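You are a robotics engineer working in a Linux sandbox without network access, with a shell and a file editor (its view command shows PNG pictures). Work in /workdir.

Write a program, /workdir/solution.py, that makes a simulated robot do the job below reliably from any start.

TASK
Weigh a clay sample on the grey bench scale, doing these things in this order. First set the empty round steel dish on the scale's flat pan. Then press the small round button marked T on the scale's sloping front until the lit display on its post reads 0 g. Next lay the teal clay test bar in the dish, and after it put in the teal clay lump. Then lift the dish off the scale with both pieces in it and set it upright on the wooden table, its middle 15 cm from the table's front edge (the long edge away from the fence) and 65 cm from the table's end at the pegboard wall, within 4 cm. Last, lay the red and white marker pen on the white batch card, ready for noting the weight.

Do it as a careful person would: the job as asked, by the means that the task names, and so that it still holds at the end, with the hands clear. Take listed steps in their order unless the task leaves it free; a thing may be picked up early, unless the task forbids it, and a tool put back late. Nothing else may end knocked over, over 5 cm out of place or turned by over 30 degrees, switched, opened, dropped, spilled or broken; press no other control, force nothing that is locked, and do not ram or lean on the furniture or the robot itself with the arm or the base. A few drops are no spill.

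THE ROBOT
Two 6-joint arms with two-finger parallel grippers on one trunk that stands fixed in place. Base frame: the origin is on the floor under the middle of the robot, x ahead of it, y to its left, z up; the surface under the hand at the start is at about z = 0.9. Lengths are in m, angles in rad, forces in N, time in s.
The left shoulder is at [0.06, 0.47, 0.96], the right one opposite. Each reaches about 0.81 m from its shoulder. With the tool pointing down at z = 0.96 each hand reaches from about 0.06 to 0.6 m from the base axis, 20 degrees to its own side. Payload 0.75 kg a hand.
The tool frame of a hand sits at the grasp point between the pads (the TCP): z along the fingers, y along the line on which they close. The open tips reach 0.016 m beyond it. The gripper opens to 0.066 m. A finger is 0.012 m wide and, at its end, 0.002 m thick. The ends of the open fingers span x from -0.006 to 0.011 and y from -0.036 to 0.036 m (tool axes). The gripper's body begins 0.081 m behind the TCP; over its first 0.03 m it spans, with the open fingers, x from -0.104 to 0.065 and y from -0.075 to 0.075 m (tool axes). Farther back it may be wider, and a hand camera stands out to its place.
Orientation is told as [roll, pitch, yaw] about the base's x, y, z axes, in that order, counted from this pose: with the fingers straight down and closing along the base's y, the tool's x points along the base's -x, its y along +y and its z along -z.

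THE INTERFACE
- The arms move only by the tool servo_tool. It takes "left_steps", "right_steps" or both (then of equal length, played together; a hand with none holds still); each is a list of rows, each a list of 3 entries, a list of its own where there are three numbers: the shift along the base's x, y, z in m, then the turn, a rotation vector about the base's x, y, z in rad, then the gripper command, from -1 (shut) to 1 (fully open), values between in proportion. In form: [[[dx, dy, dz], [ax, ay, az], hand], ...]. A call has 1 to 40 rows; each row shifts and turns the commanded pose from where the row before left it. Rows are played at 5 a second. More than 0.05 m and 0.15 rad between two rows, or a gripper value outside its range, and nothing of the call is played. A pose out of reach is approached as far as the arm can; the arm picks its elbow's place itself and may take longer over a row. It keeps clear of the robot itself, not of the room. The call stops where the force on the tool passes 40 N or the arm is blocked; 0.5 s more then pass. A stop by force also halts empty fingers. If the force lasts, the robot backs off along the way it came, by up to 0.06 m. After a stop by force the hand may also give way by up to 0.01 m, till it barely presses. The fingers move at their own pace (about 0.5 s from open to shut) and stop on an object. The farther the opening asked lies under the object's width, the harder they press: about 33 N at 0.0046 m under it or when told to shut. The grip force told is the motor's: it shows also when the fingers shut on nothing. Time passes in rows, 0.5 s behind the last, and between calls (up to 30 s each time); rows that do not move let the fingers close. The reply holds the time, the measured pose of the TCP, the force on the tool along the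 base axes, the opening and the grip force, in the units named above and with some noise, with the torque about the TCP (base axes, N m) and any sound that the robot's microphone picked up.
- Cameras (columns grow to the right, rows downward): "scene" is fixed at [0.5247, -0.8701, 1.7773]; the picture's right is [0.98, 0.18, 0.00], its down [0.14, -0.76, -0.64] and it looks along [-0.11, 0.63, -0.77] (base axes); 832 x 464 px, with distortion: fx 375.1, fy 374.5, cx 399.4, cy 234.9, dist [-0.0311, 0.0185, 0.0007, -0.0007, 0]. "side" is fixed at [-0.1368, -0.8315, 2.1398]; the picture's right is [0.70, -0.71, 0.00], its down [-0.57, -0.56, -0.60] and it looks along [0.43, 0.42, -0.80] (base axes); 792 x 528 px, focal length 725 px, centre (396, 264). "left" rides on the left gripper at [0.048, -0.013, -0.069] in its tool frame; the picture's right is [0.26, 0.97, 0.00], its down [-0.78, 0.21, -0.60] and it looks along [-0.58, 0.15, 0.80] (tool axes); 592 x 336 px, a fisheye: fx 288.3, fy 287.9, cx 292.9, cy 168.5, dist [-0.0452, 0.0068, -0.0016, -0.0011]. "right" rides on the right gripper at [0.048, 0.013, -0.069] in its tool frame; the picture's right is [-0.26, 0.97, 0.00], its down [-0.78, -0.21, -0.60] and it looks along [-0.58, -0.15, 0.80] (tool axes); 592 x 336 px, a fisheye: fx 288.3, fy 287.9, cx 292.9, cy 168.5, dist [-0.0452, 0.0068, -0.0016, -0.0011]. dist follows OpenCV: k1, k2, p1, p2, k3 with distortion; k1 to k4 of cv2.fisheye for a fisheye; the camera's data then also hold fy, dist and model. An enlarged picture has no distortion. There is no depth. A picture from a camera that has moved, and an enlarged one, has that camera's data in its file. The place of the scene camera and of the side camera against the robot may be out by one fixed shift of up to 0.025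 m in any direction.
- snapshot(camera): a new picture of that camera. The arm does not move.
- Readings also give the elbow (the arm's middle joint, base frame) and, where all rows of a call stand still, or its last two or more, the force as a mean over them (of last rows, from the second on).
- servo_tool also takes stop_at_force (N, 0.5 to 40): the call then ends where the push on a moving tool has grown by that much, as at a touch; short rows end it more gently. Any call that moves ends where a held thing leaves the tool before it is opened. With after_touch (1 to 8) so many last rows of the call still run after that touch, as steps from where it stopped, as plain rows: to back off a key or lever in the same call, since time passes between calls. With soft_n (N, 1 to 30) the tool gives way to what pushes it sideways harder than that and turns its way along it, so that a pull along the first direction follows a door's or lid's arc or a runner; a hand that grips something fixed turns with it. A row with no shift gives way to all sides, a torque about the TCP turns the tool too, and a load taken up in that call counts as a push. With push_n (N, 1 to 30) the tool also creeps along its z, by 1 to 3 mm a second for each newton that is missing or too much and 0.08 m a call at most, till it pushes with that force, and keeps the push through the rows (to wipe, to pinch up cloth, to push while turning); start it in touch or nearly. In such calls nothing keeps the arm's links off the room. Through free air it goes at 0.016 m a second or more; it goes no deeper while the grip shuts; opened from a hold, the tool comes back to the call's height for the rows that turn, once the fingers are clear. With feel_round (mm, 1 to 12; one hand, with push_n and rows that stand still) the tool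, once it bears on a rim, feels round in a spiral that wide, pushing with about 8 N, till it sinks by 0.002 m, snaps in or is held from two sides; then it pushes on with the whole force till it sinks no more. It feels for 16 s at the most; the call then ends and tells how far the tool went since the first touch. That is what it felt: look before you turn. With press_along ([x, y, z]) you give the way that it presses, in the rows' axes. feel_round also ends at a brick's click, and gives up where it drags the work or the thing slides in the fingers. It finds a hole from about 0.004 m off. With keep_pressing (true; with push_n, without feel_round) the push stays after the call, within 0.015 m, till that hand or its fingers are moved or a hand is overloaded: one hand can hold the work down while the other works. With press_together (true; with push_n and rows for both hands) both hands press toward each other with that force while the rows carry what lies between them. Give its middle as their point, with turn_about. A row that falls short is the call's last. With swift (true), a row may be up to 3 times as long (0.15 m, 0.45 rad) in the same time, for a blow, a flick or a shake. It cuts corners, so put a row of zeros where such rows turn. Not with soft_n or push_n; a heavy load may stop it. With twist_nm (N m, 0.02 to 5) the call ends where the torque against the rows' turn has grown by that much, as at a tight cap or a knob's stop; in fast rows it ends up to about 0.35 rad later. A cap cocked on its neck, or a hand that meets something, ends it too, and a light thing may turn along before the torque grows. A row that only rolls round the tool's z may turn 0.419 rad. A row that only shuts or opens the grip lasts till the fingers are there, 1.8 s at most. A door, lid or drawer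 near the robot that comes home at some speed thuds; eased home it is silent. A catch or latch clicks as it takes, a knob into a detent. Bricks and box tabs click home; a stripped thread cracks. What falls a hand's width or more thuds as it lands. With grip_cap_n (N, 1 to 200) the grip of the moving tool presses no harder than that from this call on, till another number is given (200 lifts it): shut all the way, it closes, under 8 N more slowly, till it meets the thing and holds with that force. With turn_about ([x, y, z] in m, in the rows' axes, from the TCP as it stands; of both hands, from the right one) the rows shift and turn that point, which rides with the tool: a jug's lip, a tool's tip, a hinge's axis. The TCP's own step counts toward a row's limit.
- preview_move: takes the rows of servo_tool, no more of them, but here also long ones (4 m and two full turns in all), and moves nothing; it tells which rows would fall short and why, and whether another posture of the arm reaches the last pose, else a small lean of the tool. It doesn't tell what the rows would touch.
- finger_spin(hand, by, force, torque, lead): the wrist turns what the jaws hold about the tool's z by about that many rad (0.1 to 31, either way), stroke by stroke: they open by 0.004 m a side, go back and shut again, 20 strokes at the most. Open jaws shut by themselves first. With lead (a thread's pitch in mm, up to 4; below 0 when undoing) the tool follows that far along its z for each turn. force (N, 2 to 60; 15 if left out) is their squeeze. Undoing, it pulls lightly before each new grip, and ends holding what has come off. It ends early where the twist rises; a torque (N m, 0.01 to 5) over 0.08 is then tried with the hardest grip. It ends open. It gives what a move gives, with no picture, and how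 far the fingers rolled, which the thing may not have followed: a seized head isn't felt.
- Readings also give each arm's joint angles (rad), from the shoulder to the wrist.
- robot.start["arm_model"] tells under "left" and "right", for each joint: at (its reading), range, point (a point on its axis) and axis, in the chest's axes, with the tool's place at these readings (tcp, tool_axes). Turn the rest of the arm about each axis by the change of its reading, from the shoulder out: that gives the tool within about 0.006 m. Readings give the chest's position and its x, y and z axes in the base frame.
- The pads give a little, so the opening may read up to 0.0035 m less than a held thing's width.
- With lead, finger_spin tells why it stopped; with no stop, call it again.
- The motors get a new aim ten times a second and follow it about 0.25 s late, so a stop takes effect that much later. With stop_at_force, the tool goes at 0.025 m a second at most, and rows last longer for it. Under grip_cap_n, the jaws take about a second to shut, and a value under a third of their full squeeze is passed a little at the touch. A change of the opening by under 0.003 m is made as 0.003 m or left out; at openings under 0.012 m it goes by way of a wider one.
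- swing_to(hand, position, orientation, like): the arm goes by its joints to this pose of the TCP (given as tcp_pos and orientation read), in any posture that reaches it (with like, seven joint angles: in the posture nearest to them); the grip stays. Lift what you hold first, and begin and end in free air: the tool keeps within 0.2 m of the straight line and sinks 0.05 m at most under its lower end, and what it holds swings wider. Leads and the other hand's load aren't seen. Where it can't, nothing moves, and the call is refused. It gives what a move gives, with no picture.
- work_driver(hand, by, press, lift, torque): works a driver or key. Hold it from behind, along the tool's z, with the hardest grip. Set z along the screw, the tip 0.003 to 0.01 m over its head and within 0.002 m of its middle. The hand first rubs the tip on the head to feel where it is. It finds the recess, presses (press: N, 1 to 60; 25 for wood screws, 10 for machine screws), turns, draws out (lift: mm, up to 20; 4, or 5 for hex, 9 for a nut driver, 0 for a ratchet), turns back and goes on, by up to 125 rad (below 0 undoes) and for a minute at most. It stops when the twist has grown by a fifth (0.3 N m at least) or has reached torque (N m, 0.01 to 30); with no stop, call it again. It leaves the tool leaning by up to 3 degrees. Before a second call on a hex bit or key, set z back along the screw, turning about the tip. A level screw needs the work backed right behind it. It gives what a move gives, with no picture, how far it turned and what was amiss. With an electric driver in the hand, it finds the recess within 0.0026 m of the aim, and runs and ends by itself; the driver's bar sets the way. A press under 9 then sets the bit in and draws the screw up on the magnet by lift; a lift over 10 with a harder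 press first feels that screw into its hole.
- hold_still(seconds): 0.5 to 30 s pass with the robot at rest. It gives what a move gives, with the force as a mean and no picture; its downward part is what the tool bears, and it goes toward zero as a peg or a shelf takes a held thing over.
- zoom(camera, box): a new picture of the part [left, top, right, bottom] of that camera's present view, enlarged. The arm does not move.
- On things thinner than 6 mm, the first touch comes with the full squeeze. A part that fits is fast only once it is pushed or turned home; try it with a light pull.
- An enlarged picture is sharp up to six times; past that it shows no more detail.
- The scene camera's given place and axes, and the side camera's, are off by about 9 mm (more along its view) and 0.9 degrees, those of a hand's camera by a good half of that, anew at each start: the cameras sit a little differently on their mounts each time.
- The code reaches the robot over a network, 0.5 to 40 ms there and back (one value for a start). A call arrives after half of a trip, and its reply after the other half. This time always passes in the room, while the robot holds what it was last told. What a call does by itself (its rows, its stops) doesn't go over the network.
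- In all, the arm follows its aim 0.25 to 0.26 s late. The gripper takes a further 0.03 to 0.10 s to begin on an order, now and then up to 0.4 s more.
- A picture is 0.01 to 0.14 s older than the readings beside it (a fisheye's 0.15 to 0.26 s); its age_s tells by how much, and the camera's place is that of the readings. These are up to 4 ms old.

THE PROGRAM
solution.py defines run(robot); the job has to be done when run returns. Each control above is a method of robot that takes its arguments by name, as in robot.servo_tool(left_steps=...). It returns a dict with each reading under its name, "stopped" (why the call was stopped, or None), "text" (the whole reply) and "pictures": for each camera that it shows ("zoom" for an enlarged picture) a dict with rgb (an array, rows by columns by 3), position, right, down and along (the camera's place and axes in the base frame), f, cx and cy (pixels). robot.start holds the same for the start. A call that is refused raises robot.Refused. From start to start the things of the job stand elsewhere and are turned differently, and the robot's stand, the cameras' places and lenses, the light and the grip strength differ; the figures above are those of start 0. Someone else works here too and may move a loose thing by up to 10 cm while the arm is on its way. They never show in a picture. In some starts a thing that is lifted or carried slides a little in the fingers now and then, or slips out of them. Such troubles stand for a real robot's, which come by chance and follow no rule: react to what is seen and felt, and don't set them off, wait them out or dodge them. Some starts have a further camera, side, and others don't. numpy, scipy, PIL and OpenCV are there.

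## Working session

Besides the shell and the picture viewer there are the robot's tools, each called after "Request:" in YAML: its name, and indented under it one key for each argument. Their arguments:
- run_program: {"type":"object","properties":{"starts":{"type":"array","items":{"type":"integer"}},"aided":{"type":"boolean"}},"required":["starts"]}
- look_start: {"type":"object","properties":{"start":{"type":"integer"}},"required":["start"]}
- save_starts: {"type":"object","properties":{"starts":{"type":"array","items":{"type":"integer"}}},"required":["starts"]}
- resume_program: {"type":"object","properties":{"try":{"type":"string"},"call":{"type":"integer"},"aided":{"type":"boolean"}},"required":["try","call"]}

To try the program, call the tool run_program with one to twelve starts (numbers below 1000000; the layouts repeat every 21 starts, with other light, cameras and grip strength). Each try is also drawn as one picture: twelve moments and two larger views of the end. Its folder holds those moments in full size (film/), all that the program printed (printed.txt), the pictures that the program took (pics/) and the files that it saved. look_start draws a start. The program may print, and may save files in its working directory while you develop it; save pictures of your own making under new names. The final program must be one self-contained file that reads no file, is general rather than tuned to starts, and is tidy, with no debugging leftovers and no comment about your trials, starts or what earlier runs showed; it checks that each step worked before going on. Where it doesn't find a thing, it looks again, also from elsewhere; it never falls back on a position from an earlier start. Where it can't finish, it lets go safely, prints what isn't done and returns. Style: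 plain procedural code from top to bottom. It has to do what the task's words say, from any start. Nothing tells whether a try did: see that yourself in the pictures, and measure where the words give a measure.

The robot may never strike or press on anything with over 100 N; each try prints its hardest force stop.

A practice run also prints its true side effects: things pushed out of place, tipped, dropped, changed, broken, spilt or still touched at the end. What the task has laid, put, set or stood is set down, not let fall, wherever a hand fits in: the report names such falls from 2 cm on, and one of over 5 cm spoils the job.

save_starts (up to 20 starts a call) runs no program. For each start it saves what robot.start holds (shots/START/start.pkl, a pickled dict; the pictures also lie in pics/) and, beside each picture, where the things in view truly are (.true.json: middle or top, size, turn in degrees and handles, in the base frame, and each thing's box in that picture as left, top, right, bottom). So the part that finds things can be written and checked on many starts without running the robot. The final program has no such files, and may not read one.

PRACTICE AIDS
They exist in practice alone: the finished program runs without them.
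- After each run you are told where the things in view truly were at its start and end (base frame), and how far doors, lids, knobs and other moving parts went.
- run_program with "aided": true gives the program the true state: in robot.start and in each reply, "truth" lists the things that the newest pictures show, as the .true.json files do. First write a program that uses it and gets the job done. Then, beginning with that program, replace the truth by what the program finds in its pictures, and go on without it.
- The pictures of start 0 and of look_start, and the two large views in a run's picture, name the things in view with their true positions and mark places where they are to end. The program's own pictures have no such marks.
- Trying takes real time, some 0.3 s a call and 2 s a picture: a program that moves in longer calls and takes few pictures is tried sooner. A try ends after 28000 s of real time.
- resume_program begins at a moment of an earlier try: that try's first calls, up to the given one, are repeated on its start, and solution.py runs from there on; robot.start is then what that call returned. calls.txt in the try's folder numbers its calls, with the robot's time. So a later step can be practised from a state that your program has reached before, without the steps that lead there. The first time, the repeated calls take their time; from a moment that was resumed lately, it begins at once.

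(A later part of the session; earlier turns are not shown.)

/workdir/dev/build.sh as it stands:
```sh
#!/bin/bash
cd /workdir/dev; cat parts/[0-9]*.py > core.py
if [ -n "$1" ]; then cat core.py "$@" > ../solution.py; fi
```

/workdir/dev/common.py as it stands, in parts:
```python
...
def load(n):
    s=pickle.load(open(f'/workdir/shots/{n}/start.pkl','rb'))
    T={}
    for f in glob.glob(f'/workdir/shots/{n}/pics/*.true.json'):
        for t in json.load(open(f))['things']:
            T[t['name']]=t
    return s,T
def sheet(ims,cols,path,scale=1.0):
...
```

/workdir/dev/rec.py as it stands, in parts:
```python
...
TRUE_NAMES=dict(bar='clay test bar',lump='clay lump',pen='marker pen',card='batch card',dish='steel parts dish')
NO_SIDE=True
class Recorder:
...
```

Request:
run_program:
  starts: [5001,5002,5003,5004,5005,5006,5007,5008,5009,5010,5011,5012]

```text
start 5001: the program ran to its end; ended at 619 s after 294 calls; force stops 0; side effects: none; picture: runs/026_start5001/film.png
truly, at the start (base frame, m): steel parts dish middle [0.656, 0.272, 0.921], turned -168.0 degrees; bench scale pan top [0.51, -0.114, 1.005], turned -90.0 degrees; bench scale tare button middle [0.346, -0.174, 0.964], slid to -0.0 (shut 0.0, open 0.002); clay test bar middle [0.548, -0.368, 0.912], turned -95.0 degrees; clay lump middle [0.47, -0.329, 0.909], turned -86.0 degrees; marker pen middle [0.416, -0.495, 0.909], turned 144.0 degrees; batch card middle [0.74, -0.409, 0.901], turned 147.0 degrees; bench scale middle [0.49, -0.114, 1.11], turned -90.0 degrees
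truly, at the end (base frame, m): steel parts dish middle [0.37, 0.284, 0.921], turned -127.0 degrees; bench scale pan top [0.51, -0.114, 1.005], turned -90.0 degrees; bench scale tare button middle [0.346, -0.174, 0.964], slid to -0.0 (shut 0.0, open 0.002); clay test bar middle [0.374, 0.292, 0.926], turned -45.0 degrees; clay lump middle [0.354, 0.256, 0.923], turned -128.0 degrees; side table top [0.585, 0.13, 0.9], turned -90.0 degrees; marker pen middle [0.742, -0.407, 0.911], turned 162.0 degrees; batch card middle [0.737, -0.408, 0.901], turned 147.0 degrees
truly, parts that move: bench scale tare button slides from 0 (shut) to 2 (open) mm: -0 at the start, -0 to 2 on the way, -0 at the end
The job is done.

start 5002: the program ran to its end; ended at 131 s after 69 calls; force stops 0; side effects: none; picture: runs/026_start5002/film.png
truly, at the start (base frame, m): steel parts dish middle [0.734, 0.309, 0.921], turned 155.0 degrees; bench scale pan top [0.671, -0.06, 1.005], turned -90.0 degrees; bench scale tare button middle [0.507, -0.12, 0.964], slid to -0.0 (shut 0.0, open 0.002); clay test bar middle [0.668, -0.298, 0.912], turned 164.0 degrees; clay lump middle [0.525, -0.34, 0.909], turned 64.0 degrees; marker pen middle [0.59, -0.515, 0.909], turned 19.0 degrees; batch card middle [0.806, -0.381, 0.901], turned 27.0 degrees
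truly, at the end (base frame, m): steel parts dish middle [0.734, 0.309, 0.921], turned 155.0 degrees; bench scale pan top [0.671, -0.06, 1.005], turned -90.0 degrees; bench scale tare button middle [0.507, -0.12, 0.964], slid to -0.0 (shut 0.0, open 0.002); clay test bar middle [0.668, -0.298, 0.912], turned 164.0 degrees; clay lump middle [0.525, -0.34, 0.909], turned 64.0 degrees; marker pen middle [0.59, -0.515, 0.909], turned 19.0 degrees; batch card middle [0.806, -0.381, 0.901], turned 27.0 degrees
truly, parts that move: bench scale tare button slides from 0 (shut) to 2 (open) mm: -0 at the start, -0 to -0 on the way, -0 at the end
Not done: set the dish on the pan; set the display to 0 g; lay the bar in the dish; put the lump in the dish; set the dish on the table; lay the pen on the card.

start 5003: the program ran to its end; ended at 691 s after 354 calls; force stops 0; side effects: none; picture: runs/026_start5003/film.png
truly, at the start (base frame, m): steel parts dish middle [0.656, 0.178, 0.921], turned 170.0 degrees; bench scale pan top [0.591, -0.16, 1.005], turned -90.0 degrees; bench scale tare button middle [0.427, -0.22, 0.964], slid to -0.0 (shut 0.0, open 0.002); clay test bar middle [0.642, -0.423, 0.912], turned -165.0 degrees; clay lump middle [0.471, -0.379, 0.909], turned 170.0 degrees; marker pen middle [0.644, -0.518, 0.909], turned -150.0 degrees; batch card middle [0.796, -0.438, 0.901], turned -90.0 degrees; bench scale middle [0.571, -0.16, 1.11], turned -90.0 degrees
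truly, at the end (base frame, m): steel parts dish middle [0.419, 0.128, 0.921], turned 85.0 degrees; bench scale pan top [0.591, -0.16, 1.005], turned -90.0 degrees; bench scale tare button middle [0.427, -0.22, 0.964], slid to -0.0 (shut 0.0, open 0.002); clay test bar middle [0.424, 0.128, 0.926], turned 145.0 degrees; clay lump middle [0.39, 0.105, 0.923], turned -178.0 degrees; side table top [0.635, -0.02, 0.9], turned -90.0 degrees; marker pen middle [0.783, -0.437, 0.911], turned -162.0 degrees; batch card middle [0.793, -0.436, 0.901], turned -90.0 degrees
truly, parts that move: bench scale tare button slides from 0 (shut) to 2 (open) mm: -0 at the start, -0 to 2 on the way, -0 at the end
The pen has slipped out of the fingers.
The job is done.

start 5004: the program ran to its end; ended at 586 s after 290 calls; force stops 0; side effects: none; picture: runs/026_start5004/film.png
truly, at the start (base frame, m): steel parts dish middle [0.596, 0.263, 0.921], turned -21.0 degrees; bench scale pan top [0.56, -0.071, 1.005], turned -90.0 degrees; bench scale tare button middle [0.396, -0.131, 0.964], slid to -0.0 (shut 0.0, open 0.002); clay test bar middle [0.545, -0.352, 0.912], turned -11.0 degrees; clay lump middle [0.396, -0.327, 0.909], turned 83.0 degrees; side table top [0.635, 0.13, 0.9], turned -90.0 degrees; marker pen middle [0.492, -0.486, 0.909], turned -30.0 degrees; batch card middle [0.78, -0.333, 0.901], turned 86.0 degrees; bench scale middle [0.54, -0.071, 1.11], turned -90.0 degrees
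truly, at the end (base frame, m): steel parts dish middle [0.422, 0.282, 0.921], turned -27.0 degrees; bench scale pan top [0.56, -0.071, 1.005], turned -90.0 degrees; bench scale tare button middle [0.396, -0.131, 0.964], slid to -0.0 (shut 0.0, open 0.002); clay test bar middle [0.428, 0.284, 0.926], turned 130.0 degrees; clay lump middle [0.412, 0.246, 0.923], turned 72.0 degrees; side table top [0.635, 0.13, 0.9], turned -90.0 degrees; marker pen middle [0.779, -0.334, 0.911], turned 11.0 degrees; batch card middle [0.774, -0.334, 0.901], turned 86.0 degrees
truly, parts that move: bench scale tare button slides from 0 (shut) to 2 (open) mm: -0 at the start, -0 to 2 on the way, -0 at the end
The job is done.

start 5005: the program ran to its end; ended at 669 s after 329 calls; force stops 0; side effects: none; picture: runs/026_start5005/film.png
truly, at the start (base frame, m): steel parts dish middle [0.744, 0.254, 0.921], turned -81.0 degrees; bench scale pan top [0.614, -0.01, 1.005], turned -90.0 degrees; bench scale tare button middle [0.45, -0.07, 0.964], slid to -0.0 (shut 0.0, open 0.002); clay test bar middle [0.585, -0.237, 0.912], turned -107.0 degrees; clay lump middle [0.487, -0.372, 0.909], turned 180.0 degrees; marker pen middle [0.587, -0.465, 0.909], turned 1.0 degrees; batch card middle [0.771, -0.359, 0.901], turned 140.0 degrees; bench scale middle [0.594, -0.01, 1.11], turned -90.0 degrees
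truly, at the end (base frame, m): steel parts dish middle [0.373, 0.286, 0.921], turned -25.0 degrees; bench scale pan top [0.614, -0.01, 1.005], turned -90.0 degrees; bench scale tare button middle [0.45, -0.07, 0.964], slid to -0.0 (shut 0.0, open 0.002); clay test bar middle [0.37, 0.285, 0.926], turned -79.0 degrees; clay lump middle [0.333, 0.276, 0.923], turned 22.0 degrees; side table top [0.585, 0.13, 0.9], turned -90.0 degrees; marker pen middle [0.745, -0.353, 0.911], turned 7.0 degrees; batch card middle [0.762, -0.356, 0.901], turned 140.0 degrees
truly, parts that move: bench scale tare button slides from 0 (shut) to 2 (open) mm: -0 at the start, -0 to 2 on the way, -0 at the end
The job is done.

start 5006: the program ran to its end; ended at 569 s after 280 calls; force stops 0; side effects: none; picture: runs/026_start5006/film.png
truly, at the start (base frame, m): steel parts dish middle [0.546, 0.269, 0.921], turned -113.0 degrees; bench scale pan top [0.51, -0.066, 1.005], turned -90.0 degrees; bench scale tare button middle [0.346, -0.126, 0.964], slid to -0.0 (shut 0.0, open 0.002); clay test bar middle [0.52, -0.296, 0.912], turned -90.0 degrees; clay lump middle [0.458, -0.293, 0.909], turned -26.0 degrees; marker pen middle [0.559, -0.429, 0.909], turned -87.0 degrees; batch card middle [0.676, -0.337, 0.901], turned 73.0 degrees; bench scale middle [0.49, -0.066, 1.11], turned -90.0 degrees
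truly, at the end (base frame, m): steel parts dish middle [0.364, 0.327, 0.921], turned -175.0 degrees; bench scale pan top [0.51, -0.066, 1.005], turned -90.0 degrees; bench scale tare button middle [0.346, -0.126, 0.964], slid to -0.0 (shut 0.0, open 0.002); clay test bar middle [0.374, 0.324, 0.926], turned -133.0 degrees; clay lump middle [0.331, 0.336, 0.923], turned 157.0 degrees; side table top [0.585, 0.18, 0.9], turned -90.0 degrees; marker pen middle [0.672, -0.335, 0.911], turned -122.0 degrees; batch card middle [0.672, -0.334, 0.901], turned 73.0 degrees
truly, parts that move: bench scale tare button slides from 0 (shut) to 2 (open) mm: -0 at the start, -0 to 2 on the way, -0 at the end
The job is done.

start 5007: the program ran to its end; ended at 563 s after 280 calls; force stops 0; side effects: none; picture: runs/026_start5007/film.png
truly, at the start (base frame, m): steel parts dish middle [0.621, 0.269, 0.921], turned -90.0 degrees; bench scale pan top [0.51, -0.067, 1.005], turned -90.0 degrees; bench scale tare button middle [0.346, -0.127, 0.964], slid to -0.0 (shut 0.0, open 0.002); clay test bar middle [0.49, -0.288, 0.912], turned 131.0 degrees; clay lump middle [0.382, -0.298, 0.909], turned -40.0 degrees; marker pen middle [0.489, -0.516, 0.909], turned 34.0 degrees; batch card middle [0.643, -0.477, 0.901], turned -175.0 degrees; bench scale middle [0.49, -0.067, 1.11], turned -90.0 degrees
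truly, at the end (base frame, m): steel parts dish middle [0.375, 0.185, 0.921], turned -110.0 degrees; bench scale pan top [0.51, -0.067, 1.005], turned -90.0 degrees; bench scale tare button middle [0.346, -0.127, 0.964], slid to -0.0 (shut 0.0, open 0.002); clay test bar middle [0.371, 0.192, 0.926], turned 23.0 degrees; clay lump middle [0.373, 0.152, 0.923], turned -106.0 degrees; marker pen middle [0.642, -0.474, 0.911], turned 6.0 degrees; batch card middle [0.643, -0.473, 0.901], turned -175.0 degrees
truly, parts that move: bench scale tare button slides from 0 (shut) to 2 (open) mm: -0 at the start, -0 to 2 on the way, -0 at the end
The job is done.

start 5008: the program ran to its end; ended at 780 s after 401 calls; force stops 0; side effects: none; picture: runs/026_start5008/film.png
truly, at the start (base frame, m): steel parts dish middle [0.719, 0.363, 0.921], turned 167.0 degrees; bench scale pan top [0.568, -0.01, 1.005], turned -90.0 degrees; bench scale tare button middle [0.404, -0.07, 0.964], slid to -0.0 (shut 0.0, open 0.002); clay test bar middle [0.565, -0.288, 0.912], turned -14.0 degrees; clay lump middle [0.46, -0.226, 0.909], turned 57.0 degrees; side table top [0.585, 0.13, 0.9], turned -90.0 degrees; marker pen middle [0.556, -0.416, 0.909], turned -69.0 degrees; batch card middle [0.711, -0.318, 0.901], turned 104.0 degrees; bench scale middle [0.548, -0.01, 1.11], turned -90.0 degrees
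truly, at the end (base frame, m): steel parts dish middle [0.368, 0.278, 0.921], turned -156.0 degrees; bench scale pan top [0.568, -0.01, 1.005], turned -90.0 degrees; bench scale tare button middle [0.404, -0.07, 0.964], slid to -0.0 (shut 0.0, open 0.002); clay test bar middle [0.368, 0.284, 0.926], turned 123.0 degrees; clay lump middle [0.339, 0.259, 0.923], turned 22.0 degrees; side table top [0.585, 0.13, 0.9], turned -90.0 degrees; marker pen middle [0.712, -0.317, 0.911], turned -15.0 degrees; batch card middle [0.71, -0.318, 0.901], turned 105.0 degrees
truly, parts that move: bench scale tare button slides from 0 (shut) to 2 (open) mm: -0 at the start, -0 to 2 on the way, -0 at the end
The job is done.

start 5009: the program ran to its end; ended at 93 s after 56 calls; force stops 0; side effects: none; picture: runs/026_start5009/film.png
truly, at the start (base frame, m): steel parts dish middle [0.64, 0.155, 0.921], turned 30.0 degrees; bench scale pan top [0.56, -0.124, 1.005], turned -90.0 degrees; bench scale tare button middle [0.396, -0.184, 0.964], slid to -0.0 (shut 0.0, open 0.002); clay test bar middle [0.561, -0.367, 0.912], turned 158.0 degrees; clay lump middle [0.334, -0.329, 0.909], turned 32.0 degrees; marker pen middle [0.69, -0.429, 0.909], turned -101.0 degrees; batch card middle [0.819, -0.416, 0.901], turned 122.0 degrees; bench scale middle [0.54, -0.124, 1.11], turned -90.0 degrees
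truly, at the end (base frame, m): steel parts dish middle [0.64, 0.155, 0.921], turned 30.0 degrees; bench scale pan top [0.56, -0.124, 1.005], turned -90.0 degrees; bench scale tare button middle [0.396, -0.184, 0.964], slid to -0.0 (shut 0.0, open 0.002); clay test bar middle [0.561, -0.367, 0.912], turned 158.0 degrees; clay lump middle [0.334, -0.329, 0.909], turned 32.0 degrees; side table top [0.635, 0.08, 0.9], turned -90.0 degrees; marker pen middle [0.69, -0.429, 0.909], turned -101.0 degrees; batch card middle [0.819, -0.416, 0.901], turned 122.0 degrees
truly, parts that move: bench scale tare button slides from 0 (shut) to 2 (open) mm: -0 at the start, -0 to -0 on the way, -0 at the end
Not done: set the dish on the pan; set the display to 0 g; lay the bar in the dish; put the lump in the dish; set the dish on the table; lay the pen on the card.

start 5010: the program ran to its end; ended at 551 s after 276 calls; force stops 0; side effects: none; picture: runs/026_start5010/film.png
truly, at the start (base frame, m): steel parts dish middle [0.547, 0.346, 0.921], turned -88.0 degrees; bench scale pan top [0.51, 0.028, 1.005], turned -90.0 degrees; bench scale tare button middle [0.346, -0.032, 0.964], slid to -0.0 (shut 0.0, open 0.002); clay test bar middle [0.392, -0.215, 0.912], turned 52.0 degrees; clay lump middle [0.413, -0.328, 0.909], turned -159.0 degrees; side table top [0.585, 0.13, 0.9], turned -90.0 degrees; marker pen middle [0.549, -0.365, 0.909], turned -159.0 degrees; batch card middle [0.778, -0.209, 0.901], turned 113.0 degrees; bench scale middle [0.49, 0.028, 1.11], turned -90.0 degrees
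truly, at the end (base frame, m): steel parts dish middle [0.371, 0.282, 0.921], turned -128.0 degrees; bench scale pan top [0.51, 0.028, 1.005], turned -90.0 degrees; bench scale tare button middle [0.346, -0.032, 0.964], slid to -0.0 (shut 0.0, open 0.002); clay test bar middle [0.371, 0.293, 0.926], turned -2.0 degrees; clay lump middle [0.354, 0.251, 0.923], turned 55.0 degrees; marker pen middle [0.764, -0.213, 0.911], turned -156.0 degrees; batch card middle [0.781, -0.208, 0.901], turned 113.0 degrees
truly, parts that move: bench scale tare button slides from 0 (shut) to 2 (open) mm: -0 at the start, -0 to 2 on the way, -0 at the end
The job is done.

start 5011: the program ran to its end; ended at 705 s after 358 calls; force stops 0; side effects: none; picture: runs/026_start5011/film.png
truly, at the start (base frame, m): steel parts dish middle [0.676, 0.277, 0.921], turned 148.0 degrees; bench scale pan top [0.555, -0.01, 1.005], turned -90.0 degrees; bench scale tare button middle [0.391, -0.07, 0.964], slid to -0.0 (shut 0.0, open 0.002); clay test bar middle [0.564, -0.27, 0.912], turned 36.0 degrees; clay lump middle [0.438, -0.274, 0.909], turned 16.0 degrees; marker pen middle [0.597, -0.44, 0.909], turned -26.0 degrees; batch card middle [0.772, -0.267, 0.901], turned 68.0 degrees; bench scale middle [0.535, -0.01, 1.11], turned -90.0 degrees
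truly, at the end (base frame, m): steel parts dish middle [0.371, 0.273, 0.921], turned 176.0 degrees; bench scale pan top [0.555, -0.01, 1.005], turned -90.0 degrees; bench scale tare button middle [0.391, -0.07, 0.964], slid to -0.0 (shut 0.0, open 0.002); clay test bar middle [0.392, 0.274, 0.926], turned 93.0 degrees; clay lump middle [0.332, 0.276, 0.923], turned -69.0 degrees; side table top [0.585, 0.13, 0.9], turned -90.0 degrees; marker pen middle [0.754, -0.28, 0.911], turned 22.0 degrees; batch card middle [0.762, -0.269, 0.901], turned 68.0 degrees
truly, parts that move: bench scale tare button slides from 0 (shut) to 2 (open) mm: -0 at the start, -0 to 2 on the way, -0 at the end
The job is done.

start 5012: the program ran to its end; ended at 765 s after 393 calls; force stops 0; side effects: none; picture: runs/026_start5012/film.png
truly, at the start (base frame, m): steel parts dish middle [0.665, 0.23, 0.921], turned 179.0 degrees; bench scale pan top [0.646, -0.11, 1.005], turned -90.0 degrees; bench scale tare button middle [0.482, -0.17, 0.964], slid to -0.0 (shut 0.0, open 0.002); clay test bar middle [0.626, -0.345, 0.912], turned 103.0 degrees; clay lump middle [0.517, -0.46, 0.909], turned 41.0 degrees; marker pen middle [0.63, -0.524, 0.909], turned -85.0 degrees; batch card middle [0.721, -0.463, 0.901], turned 109.0 degrees; bench scale middle [0.626, -0.11, 1.11], turned -90.0 degrees
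truly, at the end (base frame, m): steel parts dish middle [0.374, 0.178, 0.921], turned 157.0 degrees; bench scale pan top [0.646, -0.11, 1.005], turned -90.0 degrees; bench scale tare button middle [0.482, -0.17, 0.964], slid to -0.0 (shut 0.0, open 0.002); clay test bar middle [0.383, 0.181, 0.926], turned 118.0 degrees; clay lump middle [0.357, 0.149, 0.923], turned -129.0 degrees; marker pen middle [0.721, -0.464, 0.912], turned 139.0 degrees; batch card middle [0.721, -0.464, 0.901], turned 108.0 degrees
truly, parts that move: bench scale tare button slides from 0 (shut) to 2 (open) mm: -0 at the start, -0 to 2 on the way, -0 at the end
The pen has slipped out of the fingers.
The job is done.
```

```bash
cd /workdir/runs; cut -c1-90 026_start5009/calls.txt | awk '{printf "%s | ", $0} NR%4==0{print ""}' | cut -c1-300; ls 026_start5009/pics | grep png | tr '\n' ' '; echo; ls 026_start5002/pics | grep png | tr '\n' ' '; cat ../dev/common.py | head -60
```

```text
1 1.3 s hold_still | 2 1.3 s snapshot | 3 2.5 s hold_still | 4 2.5 s snapshot | 
5 5.9 s hold_still | 6 5.9 s snapshot | 7 9.5 s servo_tool | 8 13.6 s servo_tool | 
9 14.8 s hold_still | 10 14.8 s snapshot | 11 19.0 s servo_tool | 12 20.2 s hold_still | 
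13 20.2 s snapshot | 14 22.9 s servo_tool | 15 24.1 s hold_still | 16 24.1 s snapshot | 
17 25.5 s servo_tool | 18 31.2 s servo_tool | 19 32.4 s hold_still | 20 32.4 s snapshot | 
21 35.7 s servo_tool | 22 36.9 s hold_still | 23 36.9 s snapshot | 24 40.9 s servo_tool | 
25 42.1 s hold_still | 26 42.1 s snapshot | 27 47.6 s servo_tool | 28 48.8 s hold_still | 
29 48.8 s snapshot | 30 52.0 s servo_tool | 31 54.1 s servo_tool | 32 55.3 s hold_still | 
33 55.3 s snapshot | 34 59.0 s servo_tool | 35 60.2 s hold_still | 36 60.2 s snapshot | 
37 63.0 s servo_tool | 38 64.2 s hold_still | 39 64.2 s snapshot | 40 69.9 s servo_tool | 
41 71.1 s hold_still | 42 71.1 s snapshot | 43 74.8 s servo_tool | 44 76.0 s hold_still | 
45 76.0 s snapshot | 46 79.7 s servo_tool | 47 80.9 s hold_still | 48 80.9 s snapshot | 
49 86.5 s servo_tool | 50 87.7 s hold_still | 51 87.7 s snapshot | 52 90.6 s servo_tool | 
53 91.8 s hold_still | 54 91.8 s snapshot | 55 93.0 s hold_still | 56 93.0 s snapshot | 
000_left.png 000_right.png 000_scene.png 000_side.png 002_scene.png 004_side.png 006_left.png 012_left.png 016_left.png 019_left.png 025_left.png 029_left.png 033_left.png 037_left.png 042_right.png 046_right.png 049_right.png 053_right.png 057_right.png 060_right.png 064_right.png 068_scene.png 070_side.png 
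000_left.png 000_right.png 000_scene.png 000_side.png 002_scene.png 004_side.png 006_left.png 011_left.png 016_right.png 020_right.png 024_right.png 029_right.png 033_right.png 036_right.png 040_right.png 044_scene.png 046_side.png 050_left.png 055_right.png 059_right.png 062_right.png 068_right.png 072_right.png 075_right.png 079_right.png 082_scene.png 084_side.png import pickle, json, glob, numpy as np, cv2, os
def load(n):
    s=pickle.load(open(f'/workdir/shots/{n}/start.pkl','rb'))
    T={}
    for f in glob.glob(f'/workdir/shots/{n}/pics/*.true.json'):
        for t in json.load(open(f))['things']:
            T[t['name']]=t
    return s,T
def sheet(ims,cols,path,scale=1.0):
    h=max(i.shape[0] for i in ims); w=max(i.shape[1] for i in ims)
    rows=(len(ims)+cols-1)//cols
    S=np.zeros((rows*h,cols*w,3),np.uint8)
    for k,i in enumerate(ims):
        if i.ndim==2: i=np.dstack([i]*3)
        S[(k//cols)*h:(k//cols)*h+i.shape[0],(k%cols)*w:(k%cols)*w+i.shape[1]]=i
    if scale!=1: S=cv2.resize(S,None,fx=scale,fy=scale,interpolation=cv2.INTER_AREA)
    cv2.imwrite(path,S[:,:,::-1])
def project(p,P):
    P=np.asarray(P,float); d=P-p['position']
    x=d@p['right']; y=d@p['down']; z=d@p['along']
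    m=p.get('model'); fy=p.get('fy',p['f'])
    if m=='fisheye':
        r=np.hypot(x,y)+1e-12; th=np.arctan2(r,z); k=p['dist']
        td=th*(1+k[0]*th**2+k[1]*th**4+k[2]*th**6+k[3]*th**8)
        a,b=x/r*td,y/r*td
    else:
        a,b=x/z,y/z
        if m=='radial':
            k1,k2,p1,p2,k3=p['dist']; r2=a*a+b*b; g=1+k1*r2+k2*r2*r2+k3*r2**3
            a,b=a*g+2*p1*a*b+p2*(r2+2*a*a), b*g+p1*(r2+2*b*b)+2*p2*a*b
    return np.stack([p['cx']+p['f']*a,p['cy']+fy*b],-1)
def ortho(p,x0,x1,y0,y1,res,z=0.9):
    X,Y=np.meshgrid(np.arange(x0,x1,res),np.arange(y0,y1,res),indexing='ij')
    P=np.stack([X,Y,np.full_like(X,z)],-1); uv=(project(p,P)-0.5*0).astype(np.float32)
    ok=((P-p['position'])@p['along']>0.01)
    uv[~ok]=-10
    return cv2.remap(p['rgb'],uv[...,0],uv[...,1],cv2.INTER_LINEAR)
np.set_printoptions(precision=3,suppress=True,linewidth=200)
def read_log(path):
    log=pickle.load(open(path+'/log.pkl','rb'))
    for n,kw,r in log:
        for p in r['pictures'].values(): p['rgb']=cv2.imdecode(p['rgb'],1)
    return log
def log_pictures(log,C):
    out=[]; last=log[0][2]
    for i,(n,kw,r) in enumerate(log):
        if 'left_joint angles' in r: last=r
        for k,p in r['pictures'].items():
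            cam=kw['camera'] if k=='zoom' else k
            out.append(dict(p,camera=cam,told=(p['position'],C.camera_axes(p)),joints=C.read_joints(last,cam) if cam in C.SHOULDER else None,cache={},arms={h:C.read_joints(last,h) for h in C.SHOULDER},balls={h:C.hand_balls(last[h+'_width']) for h in C.SHOULDER},call=i,kind=n,reply=last,truth={t['name']:t for t in r.get('truth',[])}))
    return out
def offline_world(path,C):
    n=int(path.split('start')[1]); log=read_log(path); P=log_pictures(log,C); T=load(n%21)[1]; cal=pickle.load(open(path+'/cal.pkl','rb'))
    P=[C.corrected(p,cal) for p in P]
    w=dict(calibration=cal,scale=np.r_[T['bench scale pan']['top'][:2],0],dish=None,bar=None,lump=None,pen=None,card=None,clutter=[])
    S=[p for p in P if p['kind']=='snapshot']
    for p in S: C.table_wood(p,w['scale'],0.5 if p['camera'] in C.SHOULDER else 3)
    w['wood']={c:np.median([np.r_[p['cache']['wood']] for p in S if p['camera']==c and p['cache']['wood']],0) for c in {p['camera'] for p in S}}
    w['scale'],_=C.refine_scale([p for p in S if p['camera'] not in C.SHOULDER],w['scale'],0.008)
    w['front'],w['end']=C.table_edges(w,S)
```

View /workdir/runs/026_start5009/film.png

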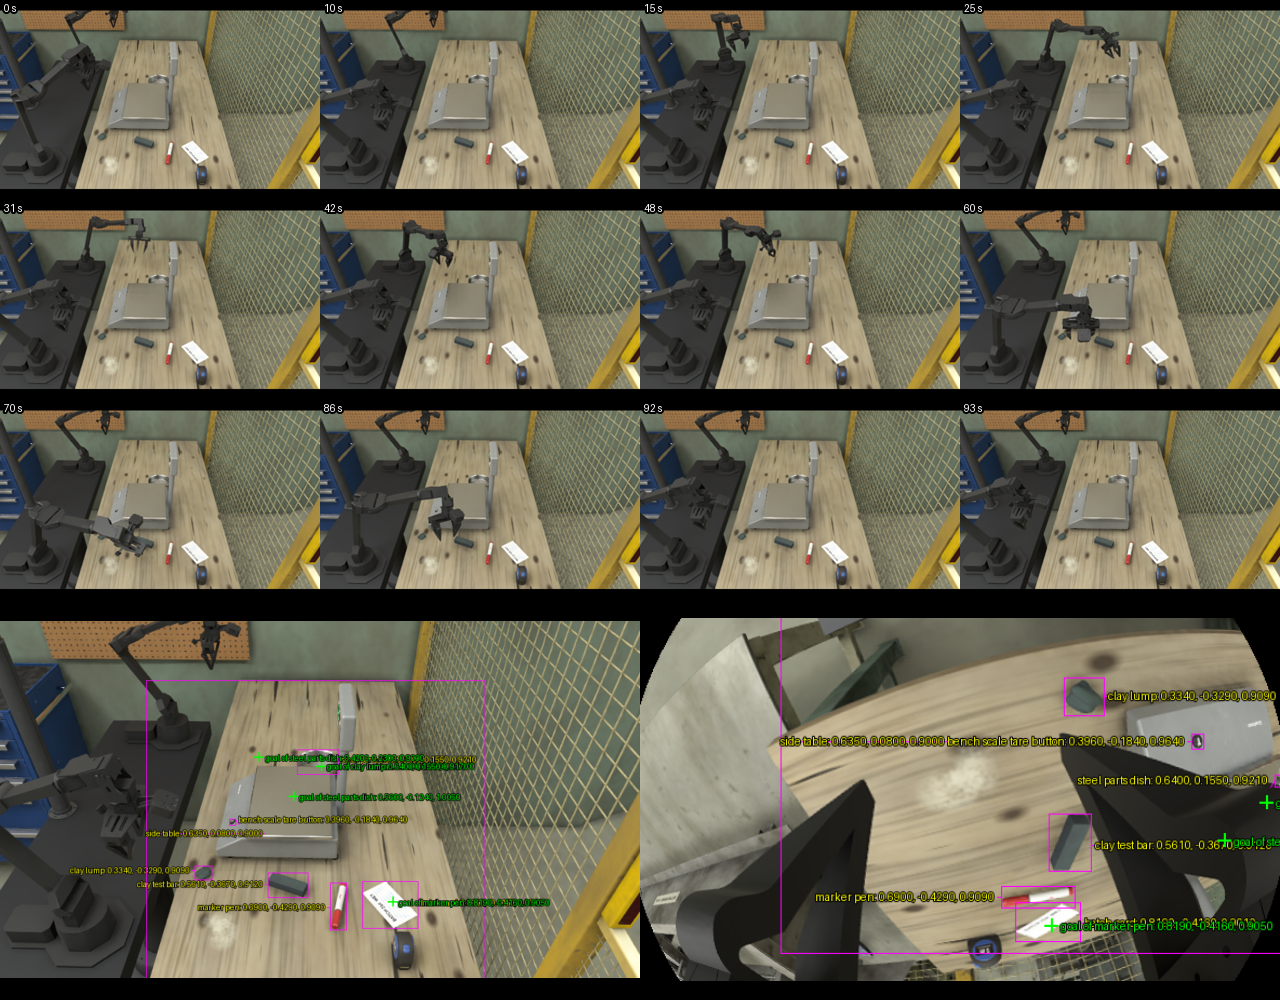

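```bash
cd /workdir/dev; cp core.py /workdir/dev/final_v1.py; sed -i 's/^NO_SIDE=True/NO_SIDE=False/' rec.py; ./build.sh rec.py; cat t66.py; sed -n 60,120p common.py
```

```text
from common import *
import core as C,sys,os
LAY=pickle.load(open('layouts.pkl','rb'))
class R:
    def __init__(s,st): s.start=st
    def hold_still(s,seconds): return s.start
    def snapshot(s,camera): return s.start
out=[]
for n in sorted(int(d) for d in os.listdir('/workdir/shots'))[int(sys.argv[1])::2]:
    s,T=load(n); L=LAY[n%21]; s['pictures'].pop('side')
    w=dict(robot=R(s),reply=s,load=dict.fromkeys(C.SHOULDER),calibration=np.zeros(36),dish=None,wood={})
    ok=C.first_look(w)
    print(n,ok,np.round((w['scale']-L['scale'])*1e3).astype(int),'%.0f'%(1e3*(w['end']-L['end'])),flush=True)
    w['front'],w['end']=C.table_edges(w,S)
    return w,S,P,T
def run_world(path,C):
    """pictures (corrected) by call index, and the world snapshots of a traced run"""
    log=read_log(path); W=pickle.load(open(path+'/worlds.pkl','rb')); cal=W[-1][3]['calibration']
    P={p['call']:C.corrected(p,cal) for p in log_pictures(log,C) if p['call']>0}
    return P,W,log
def draw(C,p,pts,col,im=None,r=1):
    im=p['rgb'].copy() if im is None else im
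    for u in C.project(p,np.asarray(pts).reshape(-1,3)):
        if u[0]>-999: cv2.circle(im,(int(round(u[0])),int(round(u[1]))),r,col,-1)
    return im
def dish_pts(C,b):
    a=np.linspace(0,2*np.pi,48); o=np.c_[np.cos(a),np.sin(a),0*a]
    return np.r_[b+C.DISH_RIM*o+[0,0,C.DISH_HEIGHT],b+0.065*o+[0,0,0.001]]
```

Request:
run_program:
  starts: [5002,5009]
  aided: true

```text
start 5002: the program ran to its end; ended at 124 s after 68 calls; force stops 0; side effects: none; picture: runs/027_start5002/film.png
truly, at the start (base frame, m): steel parts dish middle [0.734, 0.309, 0.921], turned 155.0 degrees; bench scale pan top [0.671, -0.06, 1.005], turned -90.0 degrees; bench scale tare button middle [0.507, -0.12, 0.964], slid to -0.0 (shut 0.0, open 0.002); clay test bar middle [0.668, -0.298, 0.912], turned 164.0 degrees; clay lump middle [0.525, -0.34, 0.909], turned 64.0 degrees; marker pen middle [0.59, -0.515, 0.909], turned 19.0 degrees; batch card middle [0.806, -0.381, 0.901], turned 27.0 degrees
truly, at the end (base frame, m): steel parts dish middle [0.734, 0.309, 0.921], turned 155.0 degrees; bench scale pan top [0.671, -0.06, 1.005], turned -90.0 degrees; bench scale tare button middle [0.507, -0.12, 0.964], slid to -0.0 (shut 0.0, open 0.002); clay test bar middle [0.668, -0.298, 0.912], turned 164.0 degrees; clay lump middle [0.525, -0.34, 0.909], turned 64.0 degrees; marker pen middle [0.59, -0.515, 0.909], turned 19.0 degrees; batch card middle [0.806, -0.381, 0.901], turned 27.0 degrees
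truly, parts that move: bench scale tare button slides from 0 (shut) to 2 (open) mm: -0 at the start, -0 to -0 on the way, -0 at the end
Not done: set the dish on the pan; set the display to 0 g; lay the bar in the dish; put the lump in the dish; set the dish on the table; lay the pen on the card.

start 5009: the program ran to its end; ended at 93 s after 56 calls; force stops 0; side effects: none; picture: runs/027_start5009/film.png
truly, at the start (base frame, m): steel parts dish middle [0.64, 0.155, 0.921], turned 30.0 degrees; bench scale pan top [0.56, -0.124, 1.005], turned -90.0 degrees; bench scale tare button middle [0.396, -0.184, 0.964], slid to -0.0 (shut 0.0, open 0.002); clay test bar middle [0.561, -0.367, 0.912], turned 158.0 degrees; clay lump middle [0.334, -0.329, 0.909], turned 32.0 degrees; marker pen middle [0.69, -0.429, 0.909], turned -101.0 degrees; batch card middle [0.819, -0.416, 0.901], turned 122.0 degrees; bench scale middle [0.54, -0.124, 1.11], turned -90.0 degrees
truly, at the end (base frame, m): steel parts dish middle [0.64, 0.155, 0.921], turned 30.0 degrees; bench scale pan top [0.56, -0.124, 1.005], turned -90.0 degrees; bench scale tare button middle [0.396, -0.184, 0.964], slid to -0.0 (shut 0.0, open 0.002); clay test bar middle [0.561, -0.367, 0.912], turned 158.0 degrees; clay lump middle [0.334, -0.329, 0.909], turned 32.0 degrees; side table top [0.635, 0.08, 0.9], turned -90.0 degrees; marker pen middle [0.69, -0.429, 0.909], turned -101.0 degrees; batch card middle [0.819, -0.416, 0.901], turned 122.0 degrees
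truly, parts that move: bench scale tare button slides from 0 (shut) to 2 (open) mm: -0 at the start, -0 to -0 on the way, -0 at the end
Not done: set the dish on the pan; set the display to 0 g; lay the bar in the dish; put the lump in the dish; set the dish on the table; lay the pen on the card.
```

```bash
cd /workdir/runs; cat 027_start5002/notes.txt | cut -c1-200 | head -12; tail -2 027_start5002/notes.txt; echo; head -3 027_start5009/notes.txt | cut -c1-200; tail -2 027_start5009/notes.txt | cut -c1-200; cd ../dev; python - <<'EOF'
import pickle
L=pickle.load(open('layouts.pkl','rb'))
for n in (5002,5009): print(n,n%21,{k:L[n%21][k] for k in ('scale','end','front')})
from common import *
ims=[]
for r in ('027_start5002','027_start5009'):
    for k in ('002_scene','004_side','006_left'):
        ims.append(cv2.resize(cv2.imread(f'/workdir/runs/{r}/pics/{k}.png')[:,:,::-1],(600,360)))
sheet(ims,3,'/workdir/view/a.png')
EOF
```

```text
  6   13s first_look (from 0) (np.True_, array([0.7364, 0.5582, 0.1563]))
  7   18s travel (from 6) True off mm [ 2.1 -1.2  4.6] deg [ 0.9  0.7 -0. ] force [ 9.6  0.3 10.5]
  8   22s travel (from 7) True off mm [-0.9 -2.3  0.8] deg [-0.1  0.6 -0.5] force [ -6.7 -10.9  -9.3]
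 11   28s travel (from 10) True off mm [ 4.7  2.2 -1.6] deg [-0.2 -0.   0.8] force [10.8  2.2  7.6]
 12   32s travel (from 11) True off mm [-2.9 -3.5 -0.2] deg [ 0.1 -0.1 -0. ] force [ -6.4 -11.   -9.4]
 15   39s travel (from 14) True off mm [-1.4  1.6 -1.5] deg [-0.9 -0.4  0.6] force [-12.  -15.1  -9.8]
 18   46s travel (from 17) True off mm [-1.1 -1.6 -4.3] deg [-0.5  0.8 -0.4] force [-12.9 -17.1  -6.1]
 22   61s travel (from 20) True off mm [ 3.   1.1 12.7] deg [-2.7  4.7  1. ] force [ 7.5  9.  -0.3]
 25   69s travel (from 24) True off mm [-5.  -6.  12.5] deg [-2.1 -1.7  1.2] force [-10.8 -17.   -7.7]
 28   77s travel (from 27) True off mm [  3.2   5.6 -11.9] deg [-1.1  2.1 -0.4] force [ 5.8  7.1 -0.1]
 31   87s travel (from 30) True off mm [-0.6  0.8  0.6] deg [-4.3  0.9 -0.4] force [ 9.  19.   7.1]
 34   99s travel (from 33) True off mm [ 4.6 -2.9 14.6] deg [ 1.2 -0.6 -1.2] force [10.3  1.8  8.2]
 64  213s travel (from 63) True off mm [ 3.4 -3.2 14.4] deg [ 1.5 -0.5 -1. ] force [9.9 0.6 8.4]
 68  264s look_round (from 0) scale [0.7364 0.5582 0.1563] front None end 0.9150000000000015 clutter [[0.6   0.    2.    0.075]]

  6   12s first_look (from 0) (np.True_, array([ 0.5533, -0.1068, -0.0035]))
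  7   16s travel (from 6) True off mm [2.  0.6 2.5] deg [ 0.6  0.6 -0.2] force [ 9.7  1.9 11.3]
  8   22s travel (from 7) True off mm [-1.2  1.3 -1.3] deg [ 0.2 -0.1  0. ] force [-4.3  7.5 -5.9]
 52  158s travel (from 51) True off mm [-1.8 -1.4 14.8] deg [ 1.5 -0.4 -1.2] force [11.4  2.   9.2]
 56  185s look_round (from 0) scale [ 0.5536 -0.1166 -0.0016] front None end 0.8745000000000013 clutter [[0.6   0.    2.    0.075]]
5002 4 {'scale': array([ 0.671, -0.06 ,  0.   ]), 'end': 0.8800000000000001, 'front': 0.27}
5009 11 {'scale': array([ 0.56 , -0.124,  0.   ]), 'end': 0.8800000000000001, 'front': 0.27}
```

View /workdir/view/a.png

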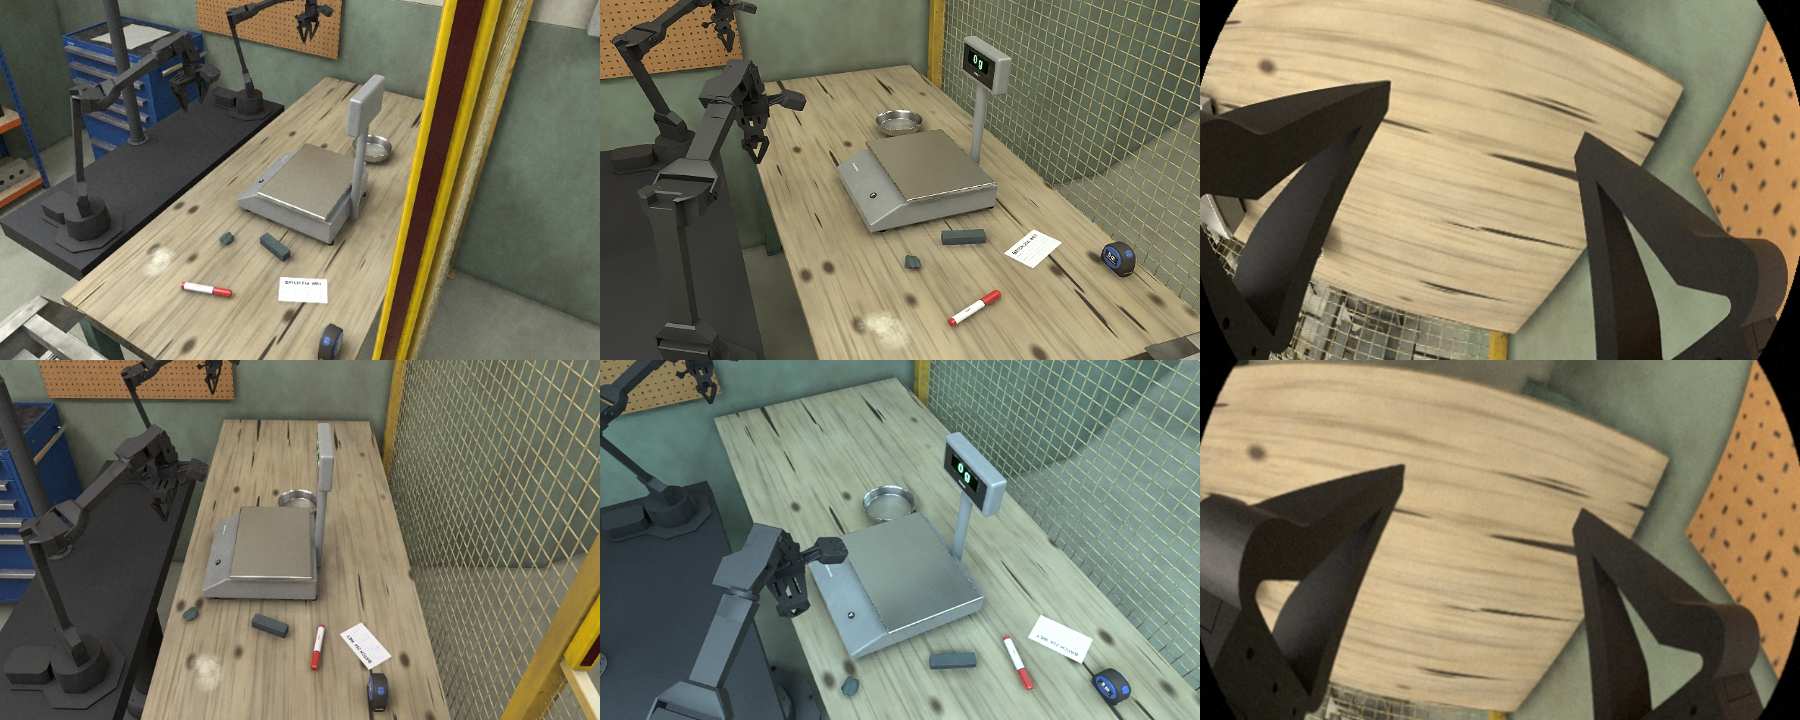

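Request:
save_starts:
  starts: [5002,5009,6000,6001,6002,6003,6004,6005,6006,6007,6008,6009,6010,6011,6012,6013,6014,6015,6016,6017]

```text
shots/5002: start.pkl, pics/000_scene.true.json, pics/000_right.true.json, pics/000_left.true.json, pics/000_side.true.json
shots/5009: start.pkl, pics/000_scene.true.json, pics/000_right.true.json, pics/000_left.true.json, pics/000_side.true.json
shots/6000: start.pkl, pics/000_scene.true.json, pics/000_right.true.json, pics/000_left.true.json, pics/000_side.true.json
shots/6001: start.pkl, pics/000_scene.true.json, pics/000_right.true.json, pics/000_left.true.json, pics/000_side.true.json
shots/6002: start.pkl, pics/000_scene.true.json, pics/000_right.true.json, pics/000_left.true.json, pics/000_side.true.json
shots/6003: start.pkl, pics/000_scene.true.json, pics/000_right.true.json, pics/000_left.true.json, pics/000_side.true.json
shots/6004: start.pkl, pics/000_scene.true.json, pics/000_right.true.json, pics/000_left.true.json, pics/000_side.true.json
shots/6005: start.pkl, pics/000_scene.true.json, pics/000_right.true.json, pics/000_left.true.json, pics/000_side.true.json
shots/6006: start.pkl, pics/000_scene.true.json, pics/000_right.true.json, pics/000_left.true.json, pics/000_side.true.json
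shots/6007: start.pkl, pics/000_scene.true.json, pics/000_right.true.json, pics/000_left.true.json, pics/000_side.true.json
shots/6008: start.pkl, pics/000_scene.true.json, pics/000_right.true.json, pics/000_left.true.json, pics/000_side.true.json
shots/6009: start.pkl, pics/000_scene.true.json, pics/000_right.true.json, pics/000_left.true.json, pics/000_side.true.json
shots/6010: start.pkl, pics/000_scene.true.json, pics/000_right.true.json, pics/000_left.true.json, pics/000_side.true.json
shots/6011: start.pkl, pics/000_scene.true.json, pics/000_right.true.json, pics/000_left.true.json, pics/000_side.true.json
shots/6012: start.pkl, pics/000_scene.true.json, pics/000_right.true.json, pics/000_left.true.json, pics/000_side.true.json
shots/6013: start.pkl, pics/000_scene.true.json, pics/000_right.true.json, pics/000_left.true.json, pics/000_side.true.json
shots/6014: start.pkl, pics/000_scene.true.json, pics/000_right.true.json, pics/000_left.true.json, pics/000_side.true.json
shots/6015: start.pkl, pics/000_scene.true.json, pics/000_right.true.json, pics/000_left.true.json, pics/000_side.true.json
shots/6016: start.pkl, pics/000_scene.true.json, pics/000_right.true.json, pics/000_left.true.json, pics/000_side.true.json
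shots/6017: start.pkl, pics/000_scene.true.json, pics/000_right.true.json, pics/000_left.true.json, pics/000_side.true.json
```

```bash
du -sh /workdir/shots /workdir/runs; df -h /workdir | tail -1; ls /workdir/shots | wc -l
```

```text
420M	/workdir/shots
4.4G	/workdir/runs
/dev/vda        252G  6.4G   75G   8% /
80
```

Request:
save_starts:
  starts: [6018,6019,6020,6021,6022,6023,6024,6025,6026,6027,6028,6029,6030,6031,6032,6033,6034,6035,6036,6037]

```text
shots/6018: start.pkl, pics/000_scene.true.json, pics/000_right.true.json, pics/000_left.true.json, pics/000_side.true.json
shots/6019: start.pkl, pics/000_scene.true.json, pics/000_right.true.json, pics/000_left.true.json, pics/000_side.true.json
shots/6020: start.pkl, pics/000_scene.true.json, pics/000_right.true.json, pics/000_left.true.json, pics/000_side.true.json
shots/6021: start.pkl, pics/000_scene.true.json, pics/000_right.true.json, pics/000_left.true.json, pics/000_side.true.json
shots/6022: start.pkl, pics/000_scene.true.json, pics/000_right.true.json, pics/000_left.true.json, pics/000_side.true.json
shots/6023: start.pkl, pics/000_scene.true.json, pics/000_right.true.json, pics/000_left.true.json, pics/000_side.true.json
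shots/6024: start.pkl, pics/000_scene.true.json, pics/000_right.true.json, pics/000_left.true.json, pics/000_side.true.json
shots/6025: start.pkl, pics/000_scene.true.json, pics/000_right.true.json, pics/000_left.true.json, pics/000_side.true.json
shots/6026: start.pkl, pics/000_scene.true.json, pics/000_right.true.json, pics/000_left.true.json, pics/000_side.true.json
shots/6027: start.pkl, pics/000_scene.true.json, pics/000_right.true.json, pics/000_left.true.json, pics/000_side.true.json
shots/6028: start.pkl, pics/000_scene.true.json, pics/000_right.true.json, pics/000_left.true.json, pics/000_side.true.json
shots/6029: start.pkl, pics/000_scene.true.json, pics/000_right.true.json, pics/000_left.true.json, pics/000_side.true.json
shots/6030: start.pkl, pics/000_scene.true.json, pics/000_right.true.json, pics/000_left.true.json, pics/000_side.true.json
shots/6031: start.pkl, pics/000_scene.true.json, pics/000_right.true.json, pics/000_left.true.json, pics/000_side.true.json
shots/6032: start.pkl, pics/000_scene.true.json, pics/000_right.true.json, pics/000_left.true.json, pics/000_side.true.json
shots/6033: start.pkl, pics/000_scene.true.json, pics/000_right.true.json, pics/000_left.true.json, pics/000_side.true.json
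shots/6034: start.pkl, pics/000_scene.true.json, pics/000_right.true.json, pics/000_left.true.json, pics/000_side.true.json
shots/6035: start.pkl, pics/000_scene.true.json, pics/000_right.true.json, pics/000_left.true.json, pics/000_side.true.json
shots/6036: start.pkl, pics/000_scene.true.json, pics/000_right.true.json, pics/000_left.true.json, pics/000_side.true.json
shots/6037: start.pkl, pics/000_scene.true.json, pics/000_right.true.json, pics/000_left.true.json, pics/000_side.true.json
```

Request:
save_starts:
  starts: [6038,6039,6040,6041,6042,6043,6044,6045,6046,6047,6048,6049,6050,6051,6052,6053,6054,6055,6056,6057]

```text
shots/6038: start.pkl, pics/000_scene.true.json, pics/000_right.true.json, pics/000_left.true.json, pics/000_side.true.json
shots/6039: start.pkl, pics/000_scene.true.json, pics/000_right.true.json, pics/000_left.true.json, pics/000_side.true.json
shots/6040: start.pkl, pics/000_scene.true.json, pics/000_right.true.json, pics/000_left.true.json, pics/000_side.true.json
shots/6041: start.pkl, pics/000_scene.true.json, pics/000_right.true.json, pics/000_left.true.json, pics/000_side.true.json
shots/6042: start.pkl, pics/000_scene.true.json, pics/000_right.true.json, pics/000_left.true.json, pics/000_side.true.json
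shots/6043: start.pkl, pics/000_scene.true.json, pics/000_right.true.json, pics/000_left.true.json, pics/000_side.true.json
shots/6044: start.pkl, pics/000_scene.true.json, pics/000_right.true.json, pics/000_left.true.json, pics/000_side.true.json
shots/6045: start.pkl, pics/000_scene.true.json, pics/000_right.true.json, pics/000_left.true.json, pics/000_side.true.json
shots/6046: start.pkl, pics/000_scene.true.json, pics/000_right.true.json, pics/000_left.true.json, pics/000_side.true.json
shots/6047: start.pkl, pics/000_scene.true.json, pics/000_right.true.json, pics/000_left.true.json, pics/000_side.true.json
shots/6048: start.pkl, pics/000_scene.true.json, pics/000_right.true.json, pics/000_left.true.json, pics/000_side.true.json
shots/6049: start.pkl, pics/000_scene.true.json, pics/000_right.true.json, pics/000_left.true.json, pics/000_side.true.json
shots/6050: start.pkl, pics/000_scene.true.json, pics/000_right.true.json, pics/000_left.true.json, pics/000_side.true.json
shots/6051: start.pkl, pics/000_scene.true.json, pics/000_right.true.json, pics/000_left.true.json, pics/000_side.true.json
shots/6052: start.pkl, pics/000_scene.true.json, pics/000_right.true.json, pics/000_left.true.json, pics/000_side.true.json
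shots/6053: start.pkl, pics/000_scene.true.json, pics/000_right.true.json, pics/000_left.true.json, pics/000_side.true.json
shots/6054: start.pkl, pics/000_scene.true.json, pics/000_right.true.json, pics/000_left.true.json, pics/000_side.true.json
shots/6055: start.pkl, pics/000_scene.true.json, pics/000_right.true.json, pics/000_left.true.json, pics/000_side.true.json
shots/6056: start.pkl, pics/000_scene.true.json, pics/000_right.true.json, pics/000_left.true.json, pics/000_side.true.json
shots/6057: start.pkl, pics/000_scene.true.json, pics/000_right.true.json, pics/000_left.true.json, pics/000_side.true.json
```

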